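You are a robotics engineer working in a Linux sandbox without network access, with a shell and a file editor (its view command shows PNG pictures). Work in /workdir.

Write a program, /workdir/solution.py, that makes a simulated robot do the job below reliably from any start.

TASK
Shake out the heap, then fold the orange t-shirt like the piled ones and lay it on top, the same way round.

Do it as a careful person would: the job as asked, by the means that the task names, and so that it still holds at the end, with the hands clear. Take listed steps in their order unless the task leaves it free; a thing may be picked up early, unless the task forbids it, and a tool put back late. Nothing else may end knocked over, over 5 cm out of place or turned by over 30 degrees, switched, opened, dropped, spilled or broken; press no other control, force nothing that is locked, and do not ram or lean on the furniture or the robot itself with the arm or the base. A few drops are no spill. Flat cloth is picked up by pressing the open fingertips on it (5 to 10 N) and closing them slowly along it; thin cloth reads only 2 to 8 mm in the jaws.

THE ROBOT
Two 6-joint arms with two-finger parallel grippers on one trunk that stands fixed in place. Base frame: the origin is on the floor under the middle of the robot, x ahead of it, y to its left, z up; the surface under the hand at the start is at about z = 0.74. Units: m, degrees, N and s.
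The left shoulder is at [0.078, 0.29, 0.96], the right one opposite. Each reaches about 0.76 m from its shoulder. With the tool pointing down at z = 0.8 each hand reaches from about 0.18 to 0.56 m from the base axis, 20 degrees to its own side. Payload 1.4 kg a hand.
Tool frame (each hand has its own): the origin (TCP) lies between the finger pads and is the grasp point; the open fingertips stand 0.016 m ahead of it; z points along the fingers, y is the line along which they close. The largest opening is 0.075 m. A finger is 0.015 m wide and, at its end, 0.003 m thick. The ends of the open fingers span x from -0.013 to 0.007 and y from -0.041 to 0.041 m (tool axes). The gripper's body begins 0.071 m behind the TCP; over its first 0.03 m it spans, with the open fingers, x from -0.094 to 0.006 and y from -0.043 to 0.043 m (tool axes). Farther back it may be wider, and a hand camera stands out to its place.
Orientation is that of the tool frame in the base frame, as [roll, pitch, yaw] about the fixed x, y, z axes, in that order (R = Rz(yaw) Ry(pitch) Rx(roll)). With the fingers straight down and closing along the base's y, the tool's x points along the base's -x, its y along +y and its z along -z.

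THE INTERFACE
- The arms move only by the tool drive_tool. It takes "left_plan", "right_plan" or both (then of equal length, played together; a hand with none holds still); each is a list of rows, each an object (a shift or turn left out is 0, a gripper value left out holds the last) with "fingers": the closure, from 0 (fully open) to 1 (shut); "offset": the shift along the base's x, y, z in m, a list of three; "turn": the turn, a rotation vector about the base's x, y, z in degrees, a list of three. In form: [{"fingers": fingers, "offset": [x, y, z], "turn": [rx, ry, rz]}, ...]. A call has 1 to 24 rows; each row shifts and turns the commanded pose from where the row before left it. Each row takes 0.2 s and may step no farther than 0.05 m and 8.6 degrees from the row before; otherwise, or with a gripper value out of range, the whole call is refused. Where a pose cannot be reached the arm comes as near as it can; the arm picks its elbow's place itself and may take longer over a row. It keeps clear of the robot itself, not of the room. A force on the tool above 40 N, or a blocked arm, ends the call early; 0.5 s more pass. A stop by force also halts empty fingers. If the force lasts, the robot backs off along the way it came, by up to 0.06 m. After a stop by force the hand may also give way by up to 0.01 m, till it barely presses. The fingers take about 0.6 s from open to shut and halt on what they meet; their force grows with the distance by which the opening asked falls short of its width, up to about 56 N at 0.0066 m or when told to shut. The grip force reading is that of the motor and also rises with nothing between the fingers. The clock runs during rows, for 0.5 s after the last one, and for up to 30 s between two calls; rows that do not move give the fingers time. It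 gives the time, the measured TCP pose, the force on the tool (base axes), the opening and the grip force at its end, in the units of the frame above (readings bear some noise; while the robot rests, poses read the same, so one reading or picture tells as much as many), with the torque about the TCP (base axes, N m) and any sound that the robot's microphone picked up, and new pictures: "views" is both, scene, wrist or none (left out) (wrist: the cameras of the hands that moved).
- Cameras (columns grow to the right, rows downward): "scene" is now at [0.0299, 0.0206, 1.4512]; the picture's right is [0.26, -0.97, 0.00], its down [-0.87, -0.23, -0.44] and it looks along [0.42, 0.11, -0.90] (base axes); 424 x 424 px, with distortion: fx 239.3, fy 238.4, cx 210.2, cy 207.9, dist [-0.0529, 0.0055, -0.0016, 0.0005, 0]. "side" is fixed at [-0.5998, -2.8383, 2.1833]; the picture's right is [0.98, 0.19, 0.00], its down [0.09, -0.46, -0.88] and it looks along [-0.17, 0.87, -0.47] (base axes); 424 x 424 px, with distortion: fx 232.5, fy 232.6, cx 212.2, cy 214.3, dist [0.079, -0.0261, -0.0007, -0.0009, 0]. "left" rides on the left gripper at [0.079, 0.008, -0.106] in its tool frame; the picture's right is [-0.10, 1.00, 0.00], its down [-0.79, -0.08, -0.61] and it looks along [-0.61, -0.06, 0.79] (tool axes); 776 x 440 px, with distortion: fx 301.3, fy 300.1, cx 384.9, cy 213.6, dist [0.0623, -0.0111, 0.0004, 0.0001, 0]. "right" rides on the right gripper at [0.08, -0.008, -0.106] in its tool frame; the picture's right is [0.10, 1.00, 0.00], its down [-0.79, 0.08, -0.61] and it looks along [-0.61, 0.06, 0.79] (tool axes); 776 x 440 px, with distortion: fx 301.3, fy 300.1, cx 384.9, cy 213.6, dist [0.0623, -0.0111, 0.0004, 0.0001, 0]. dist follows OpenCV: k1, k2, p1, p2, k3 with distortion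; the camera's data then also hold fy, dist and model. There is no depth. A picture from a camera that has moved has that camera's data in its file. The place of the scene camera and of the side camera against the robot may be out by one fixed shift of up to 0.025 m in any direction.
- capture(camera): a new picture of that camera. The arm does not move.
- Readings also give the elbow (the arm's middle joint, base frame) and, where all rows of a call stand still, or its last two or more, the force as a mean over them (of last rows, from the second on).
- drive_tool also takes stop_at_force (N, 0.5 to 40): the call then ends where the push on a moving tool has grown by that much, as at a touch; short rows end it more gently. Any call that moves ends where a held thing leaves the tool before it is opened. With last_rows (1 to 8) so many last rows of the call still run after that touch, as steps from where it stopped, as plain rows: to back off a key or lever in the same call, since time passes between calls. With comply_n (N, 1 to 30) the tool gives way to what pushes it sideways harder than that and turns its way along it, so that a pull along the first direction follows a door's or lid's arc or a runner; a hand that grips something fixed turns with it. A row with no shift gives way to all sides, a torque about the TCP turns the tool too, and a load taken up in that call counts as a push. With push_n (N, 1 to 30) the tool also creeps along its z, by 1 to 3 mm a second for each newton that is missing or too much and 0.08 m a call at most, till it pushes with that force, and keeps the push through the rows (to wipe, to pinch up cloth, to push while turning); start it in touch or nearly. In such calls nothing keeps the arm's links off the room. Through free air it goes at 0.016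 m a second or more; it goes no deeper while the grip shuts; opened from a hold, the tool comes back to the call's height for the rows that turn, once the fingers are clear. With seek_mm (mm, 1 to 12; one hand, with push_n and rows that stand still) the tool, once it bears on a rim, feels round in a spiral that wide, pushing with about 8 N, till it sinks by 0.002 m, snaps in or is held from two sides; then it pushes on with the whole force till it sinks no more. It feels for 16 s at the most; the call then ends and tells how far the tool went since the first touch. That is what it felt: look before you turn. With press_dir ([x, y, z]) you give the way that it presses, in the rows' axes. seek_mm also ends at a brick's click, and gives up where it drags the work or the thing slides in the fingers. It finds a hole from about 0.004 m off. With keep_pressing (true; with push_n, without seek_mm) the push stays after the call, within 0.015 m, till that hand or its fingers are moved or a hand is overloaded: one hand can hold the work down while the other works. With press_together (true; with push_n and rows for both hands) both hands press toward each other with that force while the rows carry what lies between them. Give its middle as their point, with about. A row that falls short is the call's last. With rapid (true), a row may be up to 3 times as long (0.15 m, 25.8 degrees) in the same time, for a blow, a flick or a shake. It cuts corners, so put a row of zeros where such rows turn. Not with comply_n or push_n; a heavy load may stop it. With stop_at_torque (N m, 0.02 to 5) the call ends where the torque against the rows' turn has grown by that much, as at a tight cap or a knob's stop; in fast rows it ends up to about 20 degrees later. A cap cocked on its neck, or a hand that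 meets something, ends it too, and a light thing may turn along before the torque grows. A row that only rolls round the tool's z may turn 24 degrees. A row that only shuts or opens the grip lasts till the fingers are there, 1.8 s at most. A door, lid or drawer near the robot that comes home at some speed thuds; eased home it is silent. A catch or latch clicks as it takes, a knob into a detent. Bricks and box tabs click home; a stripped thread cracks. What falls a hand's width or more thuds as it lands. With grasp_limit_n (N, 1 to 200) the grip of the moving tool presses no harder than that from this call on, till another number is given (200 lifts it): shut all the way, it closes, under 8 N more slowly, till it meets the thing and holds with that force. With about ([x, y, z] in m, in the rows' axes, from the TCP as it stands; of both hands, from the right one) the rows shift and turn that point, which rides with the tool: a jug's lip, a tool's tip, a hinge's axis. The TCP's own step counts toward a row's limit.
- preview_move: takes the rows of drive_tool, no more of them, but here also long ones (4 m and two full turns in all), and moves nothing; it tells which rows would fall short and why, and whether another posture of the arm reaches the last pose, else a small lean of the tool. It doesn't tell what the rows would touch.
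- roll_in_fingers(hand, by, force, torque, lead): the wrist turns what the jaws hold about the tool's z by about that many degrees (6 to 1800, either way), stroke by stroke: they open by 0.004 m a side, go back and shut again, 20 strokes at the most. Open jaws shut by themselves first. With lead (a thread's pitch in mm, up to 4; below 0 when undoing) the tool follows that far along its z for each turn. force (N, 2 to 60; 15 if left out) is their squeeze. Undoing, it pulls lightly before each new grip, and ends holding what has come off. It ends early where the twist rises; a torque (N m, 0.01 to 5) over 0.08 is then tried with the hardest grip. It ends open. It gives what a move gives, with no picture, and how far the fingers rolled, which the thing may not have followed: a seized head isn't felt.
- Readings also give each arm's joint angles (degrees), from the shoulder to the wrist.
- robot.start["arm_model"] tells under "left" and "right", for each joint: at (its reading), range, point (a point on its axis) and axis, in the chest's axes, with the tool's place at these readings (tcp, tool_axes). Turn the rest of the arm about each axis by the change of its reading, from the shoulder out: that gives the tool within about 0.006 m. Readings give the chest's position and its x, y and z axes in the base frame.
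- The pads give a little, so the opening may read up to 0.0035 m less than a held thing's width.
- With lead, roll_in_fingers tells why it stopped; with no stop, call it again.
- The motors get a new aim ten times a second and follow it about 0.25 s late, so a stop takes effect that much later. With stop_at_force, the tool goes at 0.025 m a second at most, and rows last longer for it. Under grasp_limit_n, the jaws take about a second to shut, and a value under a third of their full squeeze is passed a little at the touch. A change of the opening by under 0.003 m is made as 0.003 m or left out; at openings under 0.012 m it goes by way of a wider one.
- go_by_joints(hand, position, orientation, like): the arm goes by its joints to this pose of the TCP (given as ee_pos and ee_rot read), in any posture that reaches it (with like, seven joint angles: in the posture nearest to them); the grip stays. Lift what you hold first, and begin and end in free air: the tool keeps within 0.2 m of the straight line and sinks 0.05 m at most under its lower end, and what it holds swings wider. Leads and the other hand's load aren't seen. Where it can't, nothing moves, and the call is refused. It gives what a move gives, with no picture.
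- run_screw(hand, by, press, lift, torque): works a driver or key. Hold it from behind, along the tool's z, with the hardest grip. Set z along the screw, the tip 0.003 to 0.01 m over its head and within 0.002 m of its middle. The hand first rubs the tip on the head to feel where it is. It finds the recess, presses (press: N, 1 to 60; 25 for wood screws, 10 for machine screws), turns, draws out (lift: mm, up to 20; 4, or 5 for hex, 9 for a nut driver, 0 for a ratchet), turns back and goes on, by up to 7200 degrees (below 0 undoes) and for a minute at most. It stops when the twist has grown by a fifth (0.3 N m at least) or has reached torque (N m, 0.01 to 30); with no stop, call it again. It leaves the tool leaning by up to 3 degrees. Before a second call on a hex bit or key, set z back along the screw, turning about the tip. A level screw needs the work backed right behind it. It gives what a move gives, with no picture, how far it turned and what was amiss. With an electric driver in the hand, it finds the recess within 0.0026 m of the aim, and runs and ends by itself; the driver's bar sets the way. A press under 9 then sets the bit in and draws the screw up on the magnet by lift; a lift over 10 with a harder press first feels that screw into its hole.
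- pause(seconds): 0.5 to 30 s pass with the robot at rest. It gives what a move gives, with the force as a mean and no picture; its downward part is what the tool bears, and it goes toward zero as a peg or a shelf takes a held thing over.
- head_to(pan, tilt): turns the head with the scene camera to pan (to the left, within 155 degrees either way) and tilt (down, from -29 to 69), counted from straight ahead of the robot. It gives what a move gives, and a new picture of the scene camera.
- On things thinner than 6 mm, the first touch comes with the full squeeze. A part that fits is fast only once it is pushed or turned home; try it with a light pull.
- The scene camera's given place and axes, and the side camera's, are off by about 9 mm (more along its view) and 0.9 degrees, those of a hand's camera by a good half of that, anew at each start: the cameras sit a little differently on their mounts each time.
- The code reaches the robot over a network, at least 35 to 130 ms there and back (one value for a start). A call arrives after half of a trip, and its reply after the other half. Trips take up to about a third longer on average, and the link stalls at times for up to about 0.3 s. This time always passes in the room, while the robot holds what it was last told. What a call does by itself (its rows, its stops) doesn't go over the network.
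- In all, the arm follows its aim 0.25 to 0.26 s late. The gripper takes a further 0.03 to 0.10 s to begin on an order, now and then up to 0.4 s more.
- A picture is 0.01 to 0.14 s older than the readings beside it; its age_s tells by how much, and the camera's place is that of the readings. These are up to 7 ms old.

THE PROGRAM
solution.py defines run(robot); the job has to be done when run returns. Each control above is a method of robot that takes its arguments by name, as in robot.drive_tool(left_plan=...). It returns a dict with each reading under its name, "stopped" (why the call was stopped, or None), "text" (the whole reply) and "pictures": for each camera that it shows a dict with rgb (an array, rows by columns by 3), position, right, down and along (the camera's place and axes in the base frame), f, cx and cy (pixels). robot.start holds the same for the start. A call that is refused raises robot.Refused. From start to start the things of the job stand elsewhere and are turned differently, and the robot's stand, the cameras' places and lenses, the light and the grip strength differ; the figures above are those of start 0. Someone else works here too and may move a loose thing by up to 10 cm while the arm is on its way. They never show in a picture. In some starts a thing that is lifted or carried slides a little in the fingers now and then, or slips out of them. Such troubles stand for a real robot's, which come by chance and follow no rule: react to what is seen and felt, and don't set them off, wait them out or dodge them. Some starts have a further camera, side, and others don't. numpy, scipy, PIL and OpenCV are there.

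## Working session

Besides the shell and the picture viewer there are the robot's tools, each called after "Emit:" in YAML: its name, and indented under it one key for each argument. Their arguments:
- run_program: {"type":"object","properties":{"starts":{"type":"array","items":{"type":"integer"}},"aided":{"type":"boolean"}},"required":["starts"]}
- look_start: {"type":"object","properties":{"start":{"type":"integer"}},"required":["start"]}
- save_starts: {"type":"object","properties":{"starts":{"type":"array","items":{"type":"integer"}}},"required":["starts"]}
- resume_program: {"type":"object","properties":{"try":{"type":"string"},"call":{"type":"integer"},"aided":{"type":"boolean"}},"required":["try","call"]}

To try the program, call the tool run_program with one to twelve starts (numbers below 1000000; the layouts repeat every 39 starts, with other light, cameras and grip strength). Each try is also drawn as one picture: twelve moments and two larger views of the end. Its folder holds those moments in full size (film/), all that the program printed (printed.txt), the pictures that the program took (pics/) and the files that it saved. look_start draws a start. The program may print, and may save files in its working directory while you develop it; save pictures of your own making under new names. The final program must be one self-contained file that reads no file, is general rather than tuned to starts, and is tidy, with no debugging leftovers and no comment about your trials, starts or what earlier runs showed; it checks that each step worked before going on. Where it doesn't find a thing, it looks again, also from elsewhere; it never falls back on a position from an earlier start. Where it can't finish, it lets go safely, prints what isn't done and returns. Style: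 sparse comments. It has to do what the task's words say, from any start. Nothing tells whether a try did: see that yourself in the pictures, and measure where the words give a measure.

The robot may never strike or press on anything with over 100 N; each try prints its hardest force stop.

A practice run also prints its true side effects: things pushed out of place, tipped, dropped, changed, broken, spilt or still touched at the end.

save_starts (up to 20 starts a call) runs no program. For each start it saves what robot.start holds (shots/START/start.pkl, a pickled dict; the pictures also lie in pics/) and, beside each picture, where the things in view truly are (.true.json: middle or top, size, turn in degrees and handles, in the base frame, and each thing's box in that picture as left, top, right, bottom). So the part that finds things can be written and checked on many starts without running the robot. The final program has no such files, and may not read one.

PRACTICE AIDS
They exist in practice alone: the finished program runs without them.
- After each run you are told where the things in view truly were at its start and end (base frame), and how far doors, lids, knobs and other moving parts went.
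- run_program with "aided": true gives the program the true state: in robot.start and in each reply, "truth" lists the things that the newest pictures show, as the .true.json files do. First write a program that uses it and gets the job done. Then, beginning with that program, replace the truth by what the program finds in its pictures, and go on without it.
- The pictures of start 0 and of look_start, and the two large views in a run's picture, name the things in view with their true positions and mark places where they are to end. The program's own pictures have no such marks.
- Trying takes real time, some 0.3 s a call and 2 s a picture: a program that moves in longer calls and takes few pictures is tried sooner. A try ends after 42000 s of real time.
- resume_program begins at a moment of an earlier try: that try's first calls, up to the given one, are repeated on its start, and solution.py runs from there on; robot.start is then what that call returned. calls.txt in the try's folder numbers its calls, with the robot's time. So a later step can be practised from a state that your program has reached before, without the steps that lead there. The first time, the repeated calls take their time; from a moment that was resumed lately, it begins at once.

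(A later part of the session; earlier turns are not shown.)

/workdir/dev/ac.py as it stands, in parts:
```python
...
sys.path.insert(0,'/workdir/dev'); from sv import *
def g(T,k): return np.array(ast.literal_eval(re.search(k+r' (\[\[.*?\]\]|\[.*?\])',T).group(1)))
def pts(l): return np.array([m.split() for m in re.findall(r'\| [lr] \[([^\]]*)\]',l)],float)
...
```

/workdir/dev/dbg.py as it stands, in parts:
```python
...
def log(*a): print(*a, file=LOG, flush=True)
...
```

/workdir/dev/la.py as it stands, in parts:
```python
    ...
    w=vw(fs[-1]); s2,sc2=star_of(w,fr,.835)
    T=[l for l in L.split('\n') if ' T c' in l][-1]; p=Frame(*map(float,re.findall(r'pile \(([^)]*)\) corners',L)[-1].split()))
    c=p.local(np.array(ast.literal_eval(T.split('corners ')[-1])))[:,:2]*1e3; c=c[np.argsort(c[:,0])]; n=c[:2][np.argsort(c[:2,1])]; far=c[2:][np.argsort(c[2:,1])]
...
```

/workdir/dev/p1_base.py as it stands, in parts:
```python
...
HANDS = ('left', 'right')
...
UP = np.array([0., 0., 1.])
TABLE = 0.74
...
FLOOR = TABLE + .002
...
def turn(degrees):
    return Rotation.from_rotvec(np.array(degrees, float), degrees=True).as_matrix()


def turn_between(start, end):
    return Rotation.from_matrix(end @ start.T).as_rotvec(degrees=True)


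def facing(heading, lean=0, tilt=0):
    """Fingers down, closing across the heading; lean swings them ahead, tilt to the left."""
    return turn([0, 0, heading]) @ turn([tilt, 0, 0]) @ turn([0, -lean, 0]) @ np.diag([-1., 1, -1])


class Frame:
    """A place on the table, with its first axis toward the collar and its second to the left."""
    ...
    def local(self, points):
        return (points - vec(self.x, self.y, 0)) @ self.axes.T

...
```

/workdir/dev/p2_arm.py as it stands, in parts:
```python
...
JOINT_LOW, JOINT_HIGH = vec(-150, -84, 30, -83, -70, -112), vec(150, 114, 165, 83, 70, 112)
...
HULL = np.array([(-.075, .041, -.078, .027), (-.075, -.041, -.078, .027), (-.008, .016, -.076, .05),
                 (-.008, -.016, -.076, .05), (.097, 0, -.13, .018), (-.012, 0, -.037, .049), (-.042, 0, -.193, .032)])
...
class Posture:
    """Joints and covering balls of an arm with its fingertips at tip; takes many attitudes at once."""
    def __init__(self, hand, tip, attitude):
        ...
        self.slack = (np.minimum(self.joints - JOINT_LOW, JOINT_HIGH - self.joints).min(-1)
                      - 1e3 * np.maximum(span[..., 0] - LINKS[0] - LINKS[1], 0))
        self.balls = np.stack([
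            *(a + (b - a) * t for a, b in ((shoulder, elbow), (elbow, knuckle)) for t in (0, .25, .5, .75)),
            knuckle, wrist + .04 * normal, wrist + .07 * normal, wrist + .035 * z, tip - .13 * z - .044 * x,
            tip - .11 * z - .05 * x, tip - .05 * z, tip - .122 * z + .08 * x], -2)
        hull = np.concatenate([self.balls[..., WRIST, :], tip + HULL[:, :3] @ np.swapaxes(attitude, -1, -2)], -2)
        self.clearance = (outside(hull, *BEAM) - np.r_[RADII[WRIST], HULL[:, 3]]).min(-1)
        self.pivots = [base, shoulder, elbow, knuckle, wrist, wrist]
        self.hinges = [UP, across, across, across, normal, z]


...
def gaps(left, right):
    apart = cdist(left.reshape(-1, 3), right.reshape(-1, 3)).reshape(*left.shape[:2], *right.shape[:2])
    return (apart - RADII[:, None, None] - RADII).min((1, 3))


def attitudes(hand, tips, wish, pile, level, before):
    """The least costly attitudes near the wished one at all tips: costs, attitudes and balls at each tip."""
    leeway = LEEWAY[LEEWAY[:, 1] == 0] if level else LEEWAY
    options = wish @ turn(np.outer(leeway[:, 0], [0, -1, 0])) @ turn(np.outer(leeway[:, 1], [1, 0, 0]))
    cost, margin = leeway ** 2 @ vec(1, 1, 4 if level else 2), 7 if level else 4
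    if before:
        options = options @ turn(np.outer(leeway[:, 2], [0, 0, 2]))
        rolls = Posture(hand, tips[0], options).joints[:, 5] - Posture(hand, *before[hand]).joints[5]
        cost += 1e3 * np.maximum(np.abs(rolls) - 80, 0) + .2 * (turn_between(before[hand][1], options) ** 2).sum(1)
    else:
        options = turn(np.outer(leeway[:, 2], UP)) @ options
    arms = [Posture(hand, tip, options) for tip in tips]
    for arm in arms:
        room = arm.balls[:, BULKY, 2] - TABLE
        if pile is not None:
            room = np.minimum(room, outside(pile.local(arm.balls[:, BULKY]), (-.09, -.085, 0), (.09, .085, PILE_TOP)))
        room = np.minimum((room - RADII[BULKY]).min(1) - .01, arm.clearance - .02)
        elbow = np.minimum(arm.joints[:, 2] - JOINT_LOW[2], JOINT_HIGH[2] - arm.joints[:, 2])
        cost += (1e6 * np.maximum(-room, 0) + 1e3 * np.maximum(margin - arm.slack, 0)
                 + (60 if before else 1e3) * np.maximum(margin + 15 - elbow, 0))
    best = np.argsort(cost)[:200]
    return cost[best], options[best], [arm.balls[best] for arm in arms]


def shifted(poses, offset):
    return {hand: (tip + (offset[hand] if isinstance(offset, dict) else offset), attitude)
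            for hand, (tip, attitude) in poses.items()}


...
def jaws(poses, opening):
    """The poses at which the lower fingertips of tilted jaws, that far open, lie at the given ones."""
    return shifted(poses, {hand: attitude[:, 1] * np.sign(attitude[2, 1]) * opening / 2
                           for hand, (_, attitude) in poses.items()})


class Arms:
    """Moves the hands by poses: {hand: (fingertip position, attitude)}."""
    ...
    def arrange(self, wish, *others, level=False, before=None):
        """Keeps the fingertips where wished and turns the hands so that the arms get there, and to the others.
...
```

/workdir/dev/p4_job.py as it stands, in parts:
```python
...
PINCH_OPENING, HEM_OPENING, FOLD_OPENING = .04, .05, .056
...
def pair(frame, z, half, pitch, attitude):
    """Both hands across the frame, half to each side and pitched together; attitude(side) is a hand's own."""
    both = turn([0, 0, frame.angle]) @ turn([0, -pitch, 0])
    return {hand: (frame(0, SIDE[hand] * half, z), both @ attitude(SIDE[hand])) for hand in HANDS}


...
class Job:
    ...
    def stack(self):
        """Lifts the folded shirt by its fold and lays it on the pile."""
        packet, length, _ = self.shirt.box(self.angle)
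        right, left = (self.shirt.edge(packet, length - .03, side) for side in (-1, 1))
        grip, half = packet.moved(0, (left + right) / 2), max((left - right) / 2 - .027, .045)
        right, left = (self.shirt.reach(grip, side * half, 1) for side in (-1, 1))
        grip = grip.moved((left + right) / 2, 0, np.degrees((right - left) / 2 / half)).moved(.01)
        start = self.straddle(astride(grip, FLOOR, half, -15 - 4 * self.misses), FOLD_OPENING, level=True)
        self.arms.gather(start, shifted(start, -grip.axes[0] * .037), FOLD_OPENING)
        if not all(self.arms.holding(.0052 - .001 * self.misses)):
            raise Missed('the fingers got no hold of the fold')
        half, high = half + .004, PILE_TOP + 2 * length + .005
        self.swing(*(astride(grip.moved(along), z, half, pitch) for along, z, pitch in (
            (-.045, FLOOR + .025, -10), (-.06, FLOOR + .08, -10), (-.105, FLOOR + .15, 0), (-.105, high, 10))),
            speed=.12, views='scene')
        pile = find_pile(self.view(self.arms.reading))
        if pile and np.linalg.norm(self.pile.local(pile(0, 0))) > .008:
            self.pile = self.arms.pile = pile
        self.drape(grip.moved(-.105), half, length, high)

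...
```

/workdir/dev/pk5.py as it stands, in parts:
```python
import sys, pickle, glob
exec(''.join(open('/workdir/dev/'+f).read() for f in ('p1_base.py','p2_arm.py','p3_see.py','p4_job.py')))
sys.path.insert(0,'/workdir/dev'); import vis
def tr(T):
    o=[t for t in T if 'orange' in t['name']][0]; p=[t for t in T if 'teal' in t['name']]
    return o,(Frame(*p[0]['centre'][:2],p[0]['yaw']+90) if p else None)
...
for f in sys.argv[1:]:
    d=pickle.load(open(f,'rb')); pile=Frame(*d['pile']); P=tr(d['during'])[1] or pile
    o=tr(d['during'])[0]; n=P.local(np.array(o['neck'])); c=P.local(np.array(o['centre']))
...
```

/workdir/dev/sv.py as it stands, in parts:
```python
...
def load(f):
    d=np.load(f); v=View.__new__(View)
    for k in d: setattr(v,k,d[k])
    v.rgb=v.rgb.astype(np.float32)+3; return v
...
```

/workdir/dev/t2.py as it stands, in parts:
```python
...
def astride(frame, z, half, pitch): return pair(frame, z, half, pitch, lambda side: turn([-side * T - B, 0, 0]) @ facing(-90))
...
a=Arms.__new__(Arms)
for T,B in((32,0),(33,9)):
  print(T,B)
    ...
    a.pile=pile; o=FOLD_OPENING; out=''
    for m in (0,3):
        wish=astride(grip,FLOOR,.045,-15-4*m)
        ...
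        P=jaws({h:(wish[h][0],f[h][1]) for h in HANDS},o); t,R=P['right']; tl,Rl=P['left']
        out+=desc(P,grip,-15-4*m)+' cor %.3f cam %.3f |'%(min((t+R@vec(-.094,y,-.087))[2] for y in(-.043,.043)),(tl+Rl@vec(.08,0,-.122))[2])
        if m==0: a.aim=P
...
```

```bash
cd /workdir; python3 - <<'E'
import pickle
s=pickle.load(open('shots/2/start.pkl','rb'))
m=s['arm_model']['right']; 
for j in (m['joints'] if 'joints' in m else m): print(j if not isinstance(j,dict) else {k:j[k] for k in j if k in('at','range')})
E
cat > dev/t3.py <<'E'
exec(''.join(open(f'/workdir/dev/{n}.py').read() for n in('p1_base','p2_arm','p3_see','p4_job')))
for g in (Frame(.4325,.056,13),Frame(.43,.0,5),Frame(.45,.1,5),Frame(.42,.03,-3),Frame(.46,.06,8)):
  for pitch in(-15,-23):
    o=''
    for t,y in((24,0),(24,10),(24,20),(29,0),(29,10),(37,0)):
        tip,R=pair(g,.749,.045,pitch,lambda s:turn([t,0,0])@facing(-90))['right']; R=turn([0,0,y])@R
        o+=' %d/%d:%s'%(t,y,Posture('right',tip,R).joints[2:].round().astype(int))
    print(pitch,o)
E
python3 dev/t3.py; grep -h "wish" runs/0{57,58,59,60}_start*/log.txt | awk -F'[][, ]+' '{d=$4-$7; if (d<0.12 && d>0.07) print $3,$4,$6,$7}' | python3 -c "
import sys,numpy as np
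a=np.array([list(map(float,l.split())) for l in sys.stdin]); ang=np.degrees(np.arctan2(a[:,2]-a[:,0],a[:,1]-a[:,3])); print(len(a),np.percentile(ang,[0,10,50,90,100]).round(),np.percentile(a[:,2],[0,10,50,90,100]),np.percentile(a[:,3],[0,10,50,90,100]))"
```

```text
at
range
point
axis
slides
tcp
tool_axes
-15  24/0:[ 54  66  27 103] 24/10:[30 82 25 93] 24/20:[14 94 22 83] 29/0:[ 58  62  31 102] 29/10:[34 80 29 91] 37/0:[ 62  57  39 101]
-23  24/0:[ 24  88  28 102] 24/10:[14 98 25 93] 24/20:[ 14 101  21  84] 29/0:[ 35  81  33 101] 29/10:[14 97 29 91] 37/0:[ 45  73  40 100]
-15  24/0:[ 78  53  27 105] 24/10:[66 63 25 95] 24/20:[51 74 23 85] 29/0:[ 81  49  31 104] 29/10:[67 62 30 93] 37/0:[ 84  44  39 103]
-23  24/0:[ 64  67  29 104] 24/10:[48 79 26 94] 24/20:[ 14 100  22  85] 29/0:[ 68  63  33 103] 29/10:[51 77 30 93] 37/0:[ 73  58  40 102]
-15  24/0:[ 51  61  28 116] 24/10:[ 14  85  27 105] 24/20:[14 90 25 95] 29/0:[ 57  55  32 116] 29/10:[ 30  75  32 104] 37/0:[ 65  45  39 117]
-23  24/0:[ 14  87  31 115] 24/10:[ 14  93  29 104] 24/20:[14 97 26 94] 29/0:[ 35  74  35 115] 29/10:[ 14  91  33 103] 37/0:[ 50  61  42 116]
-15  24/0:[ 89  40  28 119] 24/10:[ 79  51  27 108] 24/20:[67 62 26 97] 29/0:[ 93  35  32 119] 29/10:[ 82  47  32 107] 37/0:[ 98  26  39 119]
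-23  24/0:[ 79  53  31 117] 24/10:[ 65  65  29 106] 24/20:[49 78 26 96] 29/0:[ 83  47  36 117] 29/10:[ 69  61  34 106] 37/0:[ 90  38  42 118]
-15  24/0:[ 47  67  27 108] 24/10:[14 89 26 97] 24/20:[14 93 23 87] 29/0:[ 52  62  32 107] 29/10:[14 88 30 96] 37/0:[ 59  55  39 106]
-23  24/0:[ 14  91  29 107] 24/10:[14 96 26 96] 24/20:[ 14 100  23  87] 29/0:[ 20  86  34 106] 29/10:[14 95 31 95] 37/0:[ 40  73  41 106]Traceback (most recent call last):
  File "<string>", line 3, in <module>
    a=np.array([list(map(float,l.split())) for l in sys.stdin]); ang=np.degrees(np.arctan2(a[:,2]-a[:,0],a[:,1]-a[:,3])); print(len(a),np.percentile(ang,[0,10,50,90,100]).round(),np.percentile(a[:,2],[0,10,50,90,100]),np.percentile(a[:,3],[0,10,50,90,100]))
                ~~~~^^^^^^^^^^^^^^^^^^^^^^
ValueError: could not convert string to float: "{'left':"
```

```bash
cd /workdir/dev; python3 - <<'E'
def sub(f,a,b):
    s=open(f).read(); assert s.count(a)==1,(f,a,s.count(a)); open(f,'w').write(s.replace(a,b))
sub('p2_arm.py','''        self.pivots = [base,''','''        self.heel = hull[..., 3:5, 2].min(-1) - HULL[0, 3]
        self.pivots = [base,''')
sub('p2_arm.py','''        elbow = np.minimum(arm.joints[:, 2] - JOINT_LOW[2]''','''        if level:  # the fingertips must meet the table before the gripper's body does
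            room = np.minimum(room, arm.heel - TABLE - .003)
        elbow = np.minimum(arm.joints[:, 2] - JOINT_LOW[2]''')
sub('p4_job.py','astride(grip, FLOOR, half, -15 - 4 * self.misses)','astride(grip, FLOOR, half, -15)')
sub('t2.py','for T,B in((32,0),(33,9)):','for T,B in((32,0),):')
sub('t2.py','for m in (0,3):','for m in (0,):')
sub('t2.py',"' cor %.3f cam %.3f |'%(","' %s cor %.3f cam %.3f |'%(Posture('right',t,R).joints.round(),")
sub('pk5.py',"P=tr(d['during'])[1] or pile","P=tr(d['during'])[1] or pile")
E
cd ..; python3 dev/t2.py; python3 dev/pk5.py runs/060_start*/peek*.pkl; grep -h "wish" runs/0{57,58,59,60}_start*/log.txt | sed 's/.*wish //' | python3 -c "
import sys,numpy as np
a=np.array([sum(eval(l).values(),[]) for l in sys.stdin]); d=a[:,1]-a[:,3]; a=a[(d>.07)&(d<.12)&(abs(a[:,0]-a[:,2])<.06)]; ang=np.degrees(np.arctan2(a[:,2]-a[:,0],a[:,1]-a[:,3])); print(len(a),np.percentile(ang,[0,10,50,90,100]).round(),np.percentile(a[:,2],[0,10,50,90,100]),np.percentile(a[:,3],[0,10,50,90,100])); np.save('dev/grips.npy',a)"
```

```text
32 0
 l[  0 -42   0] r[ 0 27  0] gap 40 [ 25.  62.  71.  56.  29. 103.] cor 0.772 cam 0.785 |
         l[  0 -32   0] r[ 0 32  0] gap 39 | l[  0 -37   0] r[ 0 32  0] gap 49 | l[  0 -37   0] r[ 0 32  0] gap 48
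 l[ -4 -44  -9] r[ 2 24 -9] gap 38 [19. 58. 79. 56. 28. 94.] cor 0.772 cam 0.785 |
         l[  0 -32   0] r[ 0 37  0] gap 51 | l[ -8 -67  -5] r[ 0 32  0] gap 110 | l[  0 -62   0] r[ 0 32  0] gap 101
 l[ -4 -44  -9] r[ 2 24 -9] gap 38 [ 29.  71.  53.  64.  30. 105.] cor 0.772 cam 0.785 |
         l[  0 -32   0] r[ -6  32 -19] gap 45 | l[  0 -32   0] r[ 0 32  0] gap 39 | l[  0 -32   0] r[17 42 -7] gap 64
 l[ -4 -44  -9] r[  5  22 -19] gap 37 [23. 58. 80. 54. 28. 97.] cor 0.772 cam 0.785 |
         l[  0 -32   0] r[ -6  37 -19] gap 57 | l[  0 -37   0] r[ 0 27  0] gap 37 | l[ 50 -50   7] r[ 27  46 -32] gap 78
 l[  0 -42   0] r[ 0 27  0] gap 40 [ 24.  64.  66.  56.  30. 108.] cor 0.772 cam 0.785 |
         l[  0 -32   0] r[ 9 32 -3] gap 39 | l[  0 -32   0] r[ 0 32  0] gap 39 | l[  0 -32   0] r[17 47 -7] gap 75
060/196:1  ahead    1 (  -7) aside    5 (  -2) turn -0.17 (-0.15) neck  -17
060/198:1  ahead  -17 ( -23) aside    1 (  -1) turn  0.12 ( 0.15) neck   13
060/198:2  ahead    5 (  -3) aside    1 (   1) turn  0.04 ( 0.05) neck    6
060/199:1  ahead    6 (  -4) aside    3 (   2) turn -0.14 (-0.02) neck    0
060/201:1  ahead   -9 (  -4) aside    6 (   2) turn  0.05 ( 0.09) neck   11
060/201:2  ahead    1 (   5) aside    2 (  -4) turn -0.10 ( 0.09) neck    4
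060/203:1  ahead  -14 ( -12) aside   -8 (  -6) turn -0.27 (-0.22) neck  -26
060/203:2  ahead    1 (   2) aside   -2 (   3) turn -0.24 (-0.09) neck   -5
060/203:3  ahead    3 (   2) aside   -1 (   5) turn -0.14 (-0.06) neck    0
060/206:1  ahead    5 (  -5) aside   15 (   6) turn -0.09 (-0.06) neck    1
060/206:2  ahead   -7 ( -14) aside   -0 (  -6) turn  0.03 ( 0.12) neck    4
060/208:1  ahead  -23 ( -25) aside    1 (  -2) turn -0.11 (-0.06) neck   -7
060/208:2  ahead    1 (  -3) aside   -4 (  -8) turn -0.04 (-0.10) neck  -17
060/212:1  ahead   -7 (  -6) aside    6 (   5) turn -0.19 (-0.20) neck  -13
060/219:1  ahead   -9 ( -16) aside    7 (   1) turn -0.21 ( 0.00) neck    1
060/219:2  ahead   -3 (  -6) aside    2 (  -4) turn -0.19 ( 0.03) neck   -1
060/220:1  ahead   -9 (   0) aside    2 (   5) turn -0.06 ( 0.14) neck   17
060/220:2  ahead   -3 (  12) aside   -2 (   1) turn  0.14 ( 0.14) neck   13
060/225:1  ahead  -10 (  -7) aside    9 (   4) turn -0.11 ( 0.05) neck    9
060/225:2  ahead    3 (   4) aside   -3 (  -6) turn -0.09 ( 0.02) neck   -5
[ 0.827 -0.002] 0.0062
[ 0.531 -0.001] 0.0034
[0.722 0.061] 0.0729
108 [-23.   0.   7.  13.  17.] [0.392  0.4217 0.446  0.599  0.609 ] [-0.084 -0.002  0.013  0.056  0.145]
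```

```bash
cd /workdir; cat > dev/t4.py <<'E'
exec(''.join(open(f'/workdir/dev/{n}.py').read() for n in('p1_base','p2_arm','p3_see','p4_job')))
G=np.load('dev/grips.npy'); G=G[(G[:,2]<.5)]; G=G[np.argsort(G[:,2])][::2]
a=Arms.__new__(Arms); a.pile=Frame(.42,-.26,10); o=FOLD_OPENING
for g in G:
    grip=Frame((g[0]+g[2])/2,(g[1]+g[3])/2,np.degrees(np.arctan2(g[2]-g[0],g[1]-g[3]))); half=np.hypot(g[0]-g[2],g[1]-g[3])/2
    a.pile=Frame(.42,min(grip.y-.28,-.2),10)
    wish=astride(grip,FLOOR,half,-15); f=a.arrange(jaws(wish,o),jaws(shifted(wish,UP*.04),o),level=True)
    P=jaws({h:(wish[h][0],f[h][1]) for h in HANDS},o); A={h:Posture(h,*P[h]) for h in HANDS}; W=pair(grip,0,0,-15,lambda s:facing(-90))
    print('%.3f %6.3f %3.0f h%.3f'%(grip.x,grip.y,grip.angle,half),*[(W[h][1].T@turn_between(W[h][1],P[h][1])).round().astype(int) for h in HANDS],'gap %.0f slack %.0f %.0f elbow %.0f heel %.3f'%(1e3*gaps(A['left'].balls[None],A['right'].balls[None])[0,0],A['left'].slack,A['right'].slack,A['right'].joints[2],A['right'].heel))
E
python3 dev/t4.py
```

```text
0.390  0.047   3 h0.048 [  0 -42   0] [ 2 24 -9] gap 44 slack 26 7 elbow 92 heel 0.746
0.403  0.037   4 h0.047 [  0 -42   0] [ 2 24 -9] gap 42 slack 26 11 elbow 87 heel 0.746
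0.409  0.049  -2 h0.050 [  0 -42   0] [  5  22 -19] gap 46 slack 26 14 elbow 80 heel 0.746
0.417  0.053  -4 h0.050 [  0 -42   0] [  5  22 -19] gap 46 slack 26 11 elbow 80 heel 0.746
0.420  0.052  -2 h0.050 [  0 -42   0] [  5  22 -19] gap 45 slack 26 15 elbow 75 heel 0.746
0.414  0.150   8 h0.047 [  0 -42   0] [ 2 24 -9] gap 43 slack 26 2 elbow 52 heel 0.746
0.417  0.052   5 h0.047 [ -4 -44  -9] [  5  22 -19] gap 41 slack 28 18 elbow 64 heel 0.746
0.412  0.049  14 h0.047 [ -4 -44  -9] [ 0 22  0] gap 31 slack 32 8 elbow 77 heel 0.754
0.419  0.055   7 h0.047 [ -4 -44  -9] [  5  22 -19] gap 41 slack 29 15 elbow 60 heel 0.746
0.427  0.056  -3 h0.050 [  0 -42   0] [  5  22 -19] gap 46 slack 26 13 elbow 74 heel 0.746
0.415  0.106  15 h0.045 [  0 -42   0] [ 0 27  0] gap 40 slack 27 4 elbow 66 heel 0.746
0.424  0.048   4 h0.047 [ -4 -44  -9] [  5  22 -19] gap 41 slack 28 18 elbow 64 heel 0.746
0.421  0.045   8 h0.047 [ -4 -44  -9] [  5  22 -19] gap 42 slack 29 13 elbow 59 heel 0.746
0.423  0.045   5 h0.047 [ -4 -44  -9] [  5  22 -19] gap 41 slack 29 16 elbow 62 heel 0.746
0.429  0.047   0 h0.047 [ -4 -44  -9] [  5  22 -19] gap 41 slack 27 17 elbow 69 heel 0.746
0.431  0.026  -2 h0.048 [ -4 -44  -9] [  5  22 -19] gap 43 slack 27 18 elbow 74 heel 0.746
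0.424  0.036   7 h0.047 [ -4 -44  -9] [  5  22 -19] gap 41 slack 29 15 elbow 61 heel 0.746
0.423  0.090   8 h0.047 [  0 -42   0] [ 2 24 -9] gap 43 slack 26 10 elbow 64 heel 0.746
0.421  0.054  12 h0.045 [ -4 -44  -9] [ 2 24 -9] gap 38 slack 31 18 elbow 65 heel 0.746
0.425  0.059   8 h0.048 [ -4 -44  -9] [  2  19 -10] gap 30 slack 29 13 elbow 66 heel 0.754
0.421  0.081  17 h0.045 [ -4 -44  -9] [ 0 22  0] gap 28 slack 31 8 elbow 62 heel 0.754
0.432  0.046   4 h0.047 [ -4 -44  -9] [  5  22 -19] gap 41 slack 28 15 elbow 60 heel 0.746
0.427  0.047  12 h0.045 [ -4 -44  -9] [ 0 22  0] gap 27 slack 31 8 elbow 73 heel 0.754
0.438  0.052   3 h0.047 [ -4 -44  -9] [  2  19 -10] gap 30 slack 27 8 elbow 70 heel 0.754
0.439  0.050   4 h0.047 [ -4 -44  -9] [  2  19 -10] gap 30 slack 28 10 elbow 68 heel 0.754
0.432  0.056  13 h0.045 [ -4 -44  -9] [ 0 22  0] gap 28 slack 31 8 elbow 67 heel 0.754
0.439  0.070   7 h0.047 [ -4 -44  -9] [  2  19 -10] gap 30 slack 28 11 elbow 60 heel 0.754
0.441  0.050   7 h0.047 [ -4 -44  -9] [  2  19 -10] gap 30 slack 28 13 elbow 63 heel 0.754
0.440  0.063  10 h0.045 [ -4 -49  -9] [  2  19 -10] gap 35 slack 26 13 elbow 53 heel 0.754
0.441  0.058  15 h0.045 [ -4 -44  -9] [ 0 22  0] gap 27 slack 32 10 elbow 60 heel 0.754
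0.515 -0.034 -23 h0.055 [-11 -49 -28] [  6  14 -28] gap 41 slack 26 16 elbow 63 heel 0.754
```

```bash
cd /workdir; cat > dev/t4.py <<'E'
import glob,re,sys
exec(''.join(open(f'/workdir/dev/{n}.py').read() for n in('p1_base','p2_arm','p3_see','p4_job')))
a=Arms.__new__(Arms); o=FOLD_OPENING; R=[]
for d in sorted(glob.glob('runs/05[4789]_start*')+glob.glob('runs/060_start*')):
    L=open(d+'/log.txt').read().split('\n')
    for i,l in enumerate(L):
        if 'see: pile' in l: pile=Frame(*map(float,re.search(r'pile \(([^)]*)\)',l).group(1).split()))
        if 'wish' in l and 'stack' in L[i+1]:
            R.append((d[5:],pile,sum(eval(l.split('wish ')[1]).values(),[]))); break
for d,pile,g in R[::int(sys.argv[1])]:
    grip=Frame((g[0]+g[2])/2,(g[1]+g[3])/2,np.degrees(np.arctan2(g[2]-g[0],g[1]-g[3]))); half=np.hypot(g[0]-g[2],g[1]-g[3])/2
    a.pile=pile
    wish=astride(grip,FLOOR,half,-15); f=a.arrange(jaws(wish,o),jaws(shifted(wish,UP*.04),o),level=True)
    P=jaws({h:(wish[h][0],f[h][1]) for h in HANDS},o); A={h:Posture(h,*P[h]) for h in HANDS}; W=pair(grip,0,0,-15,lambda s:facing(-90))
    print(d[-3:],'%.3f %6.3f %3.0f h%.3f dy %.2f'%(grip.x,grip.y,grip.angle,half,grip.y-pile.y),*[(W[h][1].T@turn_between(W[h][1],P[h][1])).round().astype(int) for h in HANDS],'gap %.0f sl %.0f el %.0f heel %.3f'%(1e3*gaps(A['left'].balls[None],A['right'].balls[None])[0,0],A['right'].slack,A['right'].joints[2],A['right'].heel))
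E
python3 dev/t4.py 1
```

```text
t20 0.421  0.042   0 h0.047 dy 0.38 [ -4 -44  -9] [  5  22 -19] gap 41 sl 18 el 73 heel 0.746
t21 0.408  0.037  15 h0.045 dy 0.40 [  0 -42   0] [ 0 27  0] gap 40 sl 13 el 80 heel 0.746
t22 0.425  0.074   9 h0.048 dy 0.31 [  0 -42   0] [ 2 24 -9] gap 43 sl 13 el 64 heel 0.746
t23 0.426  0.069   6 h0.050 dy 0.31 [  0 -42   0] [ 2 24 -9] gap 47 sl 10 el 71 heel 0.746
t24 0.435  0.051   5 h0.048 dy 0.45 [  0 -42   0] [ 2 24 -9] gap 43 sl 13 el 70 heel 0.746
t25 0.431  0.054   5 h0.048 dy 0.34 [  0 -42   0] [ 2 24 -9] gap 43 sl 12 el 71 heel 0.746
t26 0.431  0.054   6 h0.047 dy 0.46 [  0 -42   0] [ 2 24 -9] gap 42 sl 13 el 70 heel 0.746
t27 0.424  0.057   4 h0.047 dy 0.37 [  0 -42   0] [ 2 24 -9] gap 42 sl 10 el 75 heel 0.746
t28 0.443  0.064   5 h0.048 dy 0.30 [  0 -42   0] [ 2 24 -9] gap 43 sl 11 el 65 heel 0.746
t29 0.414  0.155   6 h0.047 dy 0.32 [  0 -42   0] [ 2 24 -9] gap 42 sl -1 el 55 heel 0.746
t30 0.447  0.051   0 h0.048 dy 0.39 [ -4 -44  -9] [  5  22 -19] gap 42 sl 17 el 60 heel 0.746
t31 0.426  0.104   8 h0.047 dy 0.32 [  0 -42   0] [ 2 24 -9] gap 43 sl 8 el 59 heel 0.746
t41 0.421  0.044   8 h0.047 dy 0.31 [  0 -42   0] [ 2 24 -9] gap 43 sl 15 el 73 heel 0.746
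t43 0.427  0.047  12 h0.045 dy 0.31 [  0 -42   0] [ 0 27  0] gap 40 sl 9 el 75 heel 0.746
t52 0.405  0.048   9 h0.048 dy 0.35 [  0 -42   0] [ 2 24 -9] gap 43 sl 15 el 77 heel 0.746
t60 0.421  0.045   8 h0.047 dy 0.40 [  0 -42   0] [ 2 24 -9] gap 43 sl 15 el 73 heel 0.746
t61 0.441  0.080   4 h0.048 dy 0.31 [  0 -42   0] [ 2 24 -9] gap 43 sl 8 el 65 heel 0.746
t63 0.449  0.095  -2 h0.048 dy 0.50 [ -4 -44  -9] [  5  22 -19] gap 42 sl 10 el 54 heel 0.746
t64 0.431  0.061  13 h0.045 dy 0.35 [  0 -42   0] [ 0 27  0] gap 40 sl 8 el 71 heel 0.746
t65 0.441  0.050   7 h0.047 dy 0.46 [  0 -42   0] [ 2 24 -9] gap 42 sl 14 el 65 heel 0.746
t68 0.414  0.150   8 h0.047 dy 0.32 [  0 -42   0] [ 2 24 -9] gap 43 sl 2 el 52 heel 0.746
t69 0.422  0.053   6 h0.047 dy 0.39 [  0 -42   0] [ 2 24 -9] gap 42 sl 12 el 74 heel 0.746
t42 0.417  0.053  -4 h0.050 dy 0.35 [  0 -42   0] [  5  22 -19] gap 46 sl 11 el 80 heel 0.746
t45 0.423  0.048   9 h0.049 dy 0.31 [  0 -42   0] [ 2 24 -9] gap 45 sl 16 el 70 heel 0.746
t49 0.429  0.068   8 h0.047 dy 0.32 [  0 -42   0] [ 2 24 -9] gap 43 sl 13 el 65 heel 0.746
t52 0.427  0.056  -3 h0.050 dy 0.35 [  0 -42   0] [  5  22 -19] gap 46 sl 13 el 74 heel 0.746
t56 0.432  0.046   4 h0.047 dy 0.43 [  0 -42   0] [ 2 24 -9] gap 42 sl 11 el 74 heel 0.746
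t60 0.403  0.037   4 h0.047 dy 0.40 [  0 -42   0] [ 2 24 -9] gap 42 sl 11 el 87 heel 0.746
t62 0.439  0.070   7 h0.047 dy 0.32 [  0 -42   0] [ 2 24 -9] gap 42 sl 12 el 63 heel 0.746
t63 0.417  0.050   0 h0.048 dy 0.45 [ -4 -44  -9] [  5  22 -19] gap 42 sl 16 el 74 heel 0.746
t64 0.439  0.050   4 h0.047 dy 0.34 [  0 -42   0] [ 2 24 -9] gap 42 sl 11 el 71 heel 0.746
t69 0.429  0.047   0 h0.047 dy 0.38 [ -4 -44  -9] [  5  22 -19] gap 41 sl 17 el 69 heel 0.746
t70 0.438  0.111  10 h0.045 dy 0.32 [  0 -42   0] [ 0 27  0] gap 39 sl -1 el 62 heel 0.746
158 0.431  0.026  -2 h0.048 dy 0.29 [  0 -42   0] [ 2 24 -9] gap 44 sl 7 el 86 heel 0.746
159 0.422  0.054   1 h0.048 dy 0.35 [ -4 -44  -9] [  5  22 -19] gap 42 sl 18 el 69 heel 0.746
162 0.423  0.045   5 h0.047 dy 0.31 [  0 -42   0] [ 2 24 -9] gap 42 sl 13 el 76 heel 0.746
167 0.392  0.047   3 h0.051 dy 0.43 [  0 -42   0] [ 2 24 -9] gap 50 sl 8 el 91 heel 0.746
169 0.419  0.040   8 h0.047 dy 0.33 [  0 -42   0] [ 2 24 -9] gap 42 sl 16 el 74 heel 0.746
173 0.424  0.055   7 h0.047 dy 0.43 [  0 -42   0] [ 2 24 -9] gap 42 sl 13 el 72 heel 0.746
178 0.425  0.071   3 h0.048 dy 0.30 [ -4 -44  -9] [  5  22 -19] gap 42 sl 18 el 61 heel 0.746
179 0.429  0.070   5 h0.048 dy 0.32 [  0 -42   0] [ 2 24 -9] gap 43 sl 9 el 71 heel 0.746
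180 0.438  0.052   3 h0.047 dy 0.44 [  0 -42   0] [ 2 24 -9] gap 42 sl 10 el 73 heel 0.746
181 0.435  0.057   8 h0.047 dy 0.34 [  0 -42   0] [ 2 24 -9] gap 43 sl 15 el 64 heel 0.746
186 0.409  0.049  -2 h0.050 dy 0.39 [  0 -42   0] [  5  22 -19] gap 46 sl 14 el 80 heel 0.746
187 0.415  0.106  15 h0.045 dy 0.32 [  0 -42   0] [ 0 27  0] gap 40 sl 4 el 66 heel 0.746
196 0.423  0.049   1 h0.048 dy 0.45 [ -4 -44  -9] [  5  22 -19] gap 42 sl 18 el 70 heel 0.746
197 0.432  0.056  13 h0.045 dy 0.33 [  0 -42   0] [ 0 27  0] gap 40 sl 9 el 70 heel 0.746
198 0.415  0.040   8 h0.047 dy 0.33 [  0 -42   0] [ 2 24 -9] gap 43 sl 16 el 76 heel 0.746
199 0.422  0.052   7 h0.047 dy 0.31 [  0 -42   0] [ 2 24 -9] gap 42 sl 14 el 72 heel 0.746
201 0.421  0.054  12 h0.045 dy 0.32 [ -4 -44  -9] [ 2 24 -9] gap 38 sl 18 el 65 heel 0.746
203 0.423  0.090   8 h0.047 dy 0.30 [  0 -42   0] [ 2 24 -9] gap 43 sl 10 el 64 heel 0.746
206 0.424  0.048   4 h0.047 dy 0.43 [  0 -42   0] [ 2 24 -9] gap 42 sl 11 el 77 heel 0.746
208 0.412  0.049  14 h0.047 dy 0.35 [  0 -42   0] [ 0 27  0] gap 43 sl 9 el 79 heel 0.746
212 0.435  0.052   0 h0.048 dy 0.43 [ -4 -44  -9] [  5  22 -19] gap 42 sl 17 el 66 heel 0.746
219 0.424  0.052   7 h0.047 dy 0.45 [  0 -42   0] [ 2 24 -9] gap 41 sl 14 el 71 heel 0.746
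220 0.433  0.042   7 h0.047 dy 0.33 [  0 -42   0] [ 2 24 -9] gap 42 sl 16 el 69 heel 0.746
225 0.424  0.036   7 h0.047 dy 0.38 [  0 -42   0] [ 2 24 -9] gap 42 sl 15 el 75 heel 0.746
```

```bash
cd /workdir; cat > dev/ee.py <<'E'
# ee.py dirs : end corners in the true pile frame
import sys,re,numpy as np,ast
sys.path.insert(0,'/workdir/dev'); from sv import *
def g(T,k): return np.array(ast.literal_eval(re.search(k+r' (\[\[.*?\]\]|\[.*?\])',T).group(1)))
for d in sys.argv[1:]:
    L=open(d+'/log.txt').read().split('\n'); T=[l for l in L if ' T c' in l]
    if not T: continue
    l=T[-1]; p=Frame(*map(float,re.findall(r'pile \(([^)]*)\) corners','\n'.join(T))[-1].split()))
    c=p.local(g(l,'corners'))[:,:2]*1e3
    land=[' '.join(x.split('landing')[1].split()) for x in L if '  landing' in x]
    print(d[5:].replace('_start','/'),'c',(p.local(g(l,' c'))[:2]*1e3).round(),'neck',(p.local(g(l,'neck'))[:2]*1e3).round(),'al',c[:,0].min().round(),c[:,0].max().round(),'ac',c[:,1].min().round(),c[:,1].max().round(),*land)
E
python3 dev/ee.py runs/060_start*; python3 - <<'E'
import cv2,numpy as np,glob
ims=[]
for d in ('runs/060_start206','runs/059_start167'):
    fs=sorted(glob.glob(d+'/pics/*_scene.png')); print([f[-13:-10] for f in fs[-12:]])
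    for f in fs[-10:-2]:
        im=cv2.resize(cv2.imread(f)[90:270,200:380],None,fx=2.2,fy=2.2,interpolation=cv2.INTER_CUBIC); cv2.putText(im,f[-13:-10],(3,15),0,.5,(0,255,255),1); ims.append(im)
cv2.imwrite('m.png',np.vstack([np.hstack(ims[i:i+4]) for i in range(0,16,4)]))
E
grep "stack" runs/060_start206/log.txt | tail -16 | cut -c1-170
```

```text
060/196 c [-12.  -3.] neck [ 87. -16.] al -88.0 85.0 ac -94.0 64.0 [ 1. 5. -172.]
060/197 c [ 74. 320.] neck [-16. 341.] al -20.0 148.0 ac 249.0 416.0
060/198 c [-16.   2.] neck [82. 16.] al -105.0 88.0 ac -71.0 91.0 [-17. 1. 124.] [ 5. 1. 38.]
060/199 c [-7.  4.] neck [94.  4.] al -86.0 83.0 ac -82.0 91.0 [ 6. 3. -141.]
060/201 c [ 1. -4.] neck [94.  1.] al -74.0 91.0 ac -86.0 86.0 [-9. 6. 54.] [ 1. 2. -98.]
060/203 c [-2.  4.] neck [95. -1.] al -88.0 85.0 ac -79.0 77.0 [ -14. -8. -265.] [ 1. -2. -237.] [ 3. -1. -140.]
060/206 c [-21.  -2.] neck [66.  5.] al -93.0 77.0 ac -71.0 67.0 [ 5. 15. -92.] [-7. -0. 34.]
060/208 c [-7. -7.] neck [ 92. -14.] al -83.0 84.0 ac -91.0 74.0 [ -23. 1. -113.] [ 1. -4. -39.]
060/212 c [-13.   6.] neck [ 79. -14.] al -94.0 84.0 ac -87.0 84.0 [ -7. 6. -192.]
060/219 c [-12.  -4.] neck [82. -1.] al -89.0 85.0 ac -76.0 58.0 [ -9. 7. -209.] [ -3. 2. -194.]
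060/220 c [10.  1.] neck [97. 14.] al -71.0 95.0 ac -89.0 92.0 [ -9. 2. -60.] [ -3. -2. 138.]
060/225 c [-1. -5.] neck [ 93. -10.] al -84.0 80.0 ac -85.0 74.0 [ -10. 9. -108.] [ 3. -3. -86.]
['088', '089', '095', '098', '106', '107', '108', '111', '112', '120', '134', '137']
['093', '098', '101', '109', '112', '117', '118', '119', '122', '127', '141', '144']
080 stack>straddle>set_down>set_down t=207/2015 | l [0.413 0.097 0.782] e[-3 -2 -5] F[ 1  0 -1] g0.0558 | r [0.423 0.01  0.777] e[ -2  -5 -12] F[-3  0 -2] g0.0558
081 stack>straddle>set_down>set_down>press t=211/2072 | l [0.416 0.096 0.75 ] e[ 4 -7  9] F[1 0 5] g0.0558 | r [0.429 0.015 0.752] e[ 8  6 15] F[3 1 5] g0.0554
082 stack>straddle>grounded      t=212/2102 | l [0.416 0.095 0.75 ] e[ 2 -6  6] F[2 0 2] g0.0558 | r [0.429 0.015 0.753] e[ 6  3 10] F[7 0 2] g0.0558
083 stack>gather                 t=214/2171 | l [0.408 0.092 0.751] e[ 8 -8 13] F[3 0 5] g0.0070 | r [0.418 0.019 0.749] e[10  4 12] F[ 3 -1  2] g0.0070
084 stack>swing>carry            t=218/2287 | l [0.335 0.092 0.987] e[-2 -3 -5] F[ 4 -1  0] g0.0066 | r [0.35  0.01  0.985] e[ 0  0 -9] F[ 2  1 -1] g0.0066
085 stack>drape>swing>carry      t=223/2442 | l [ 0.526 -0.319  0.994] e[-4 -2  2] F[-6 11  2] g0.0066 | r [ 0.551 -0.398  0.989] e[-3  3 -4] F[-4  6 -1] g0.0066
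086 stack>drape>swing>carry      t=226/2557 | l [ 0.422 -0.356  0.855] e[-1 -3 11] F[-1  3  2] g0.0066 | r [ 0.449 -0.433  0.848] e[2 3 2] F[ 1 -1  0] g0.0066
087 stack>drape>landing>landing>landing>peek>carry t=228/2628 | l [ 0.422 -0.356  0.856] e[-1 -3 11] F[0 2 3] g0.0066 | r [ 0.445 -0.433  0.852] e[-2  4  0] F[-4  4  0] g
088 stack>drape>landing>landing>landing>peek>carry t=230/2690 | l [ 0.422 -0.356  0.855] e[-1 -3 11] F[0 3 1] g0.0066 | r [ 0.445 -0.433  0.838] e[-2  4 -8] F[ 2 -4 -1] g
089 stack>drape>swing>carry      t=233/2796 | l [ 0.522 -0.325  0.977] e[ -2  -4 -19] F[-3  2 -3] g0.0066 | r [ 0.548 -0.403  0.974] e[  0   2 -15] F[-3  3 -3] g0.0066
090 stack>drape>swing>carry      t=237/2921 | l [ 0.418 -0.372  0.86 ] e[ 3 -3 15] F[-5 12  2] g0.0066 | r [ 0.449 -0.447  0.849] e[1 5 3] F[-3  4  3] g0.0066
091 stack>drape>landing>landing>landing>peek>carry t=239/2986 | l [ 0.417 -0.373  0.855] e[ 2 -4 10] F[ 2 -5 -1] g0.0066 | r [ 0.444 -0.447  0.851] e[-4  5  0] F[-3  3 -1
092 stack>drape>landing>landing>landing>peek>carry t=240/3036 | l [ 0.417 -0.372  0.855] e[ 1 -3 11] F[-2  8  2] g0.0066 | r [ 0.445 -0.447  0.838] e[-3  4 -8] F[0 0 0] g
093 stack>drape                  t=242/3077 | l [ 0.415 -0.371  0.852] e[ 0 -2 -2] F[ 3 -7 -2] g0.0296 | r [ 0.447 -0.451  0.846] e[  0   0 -11] F[ 0  2 -1] g0.0296
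094 stack>drape>let_go           t=243/3103 | l [ 0.415 -0.371  0.852] e[ 0 -2 -3] F[ 2 -4 -1] g0.0296 | r [ 0.447 -0.451  0.846] e[  0   1 -11] F[ 1 -1 -2] g0.0296
095 stack>drape>let_go           t=245/3149 | l [ 0.391 -0.314  0.925] e[-1 -4 -7] F[ 5 -8 -3] g0.0296 | r [ 0.432 -0.5    0.941] e[ 2  2 -9] F[-2  4 -1] g0.0296
```

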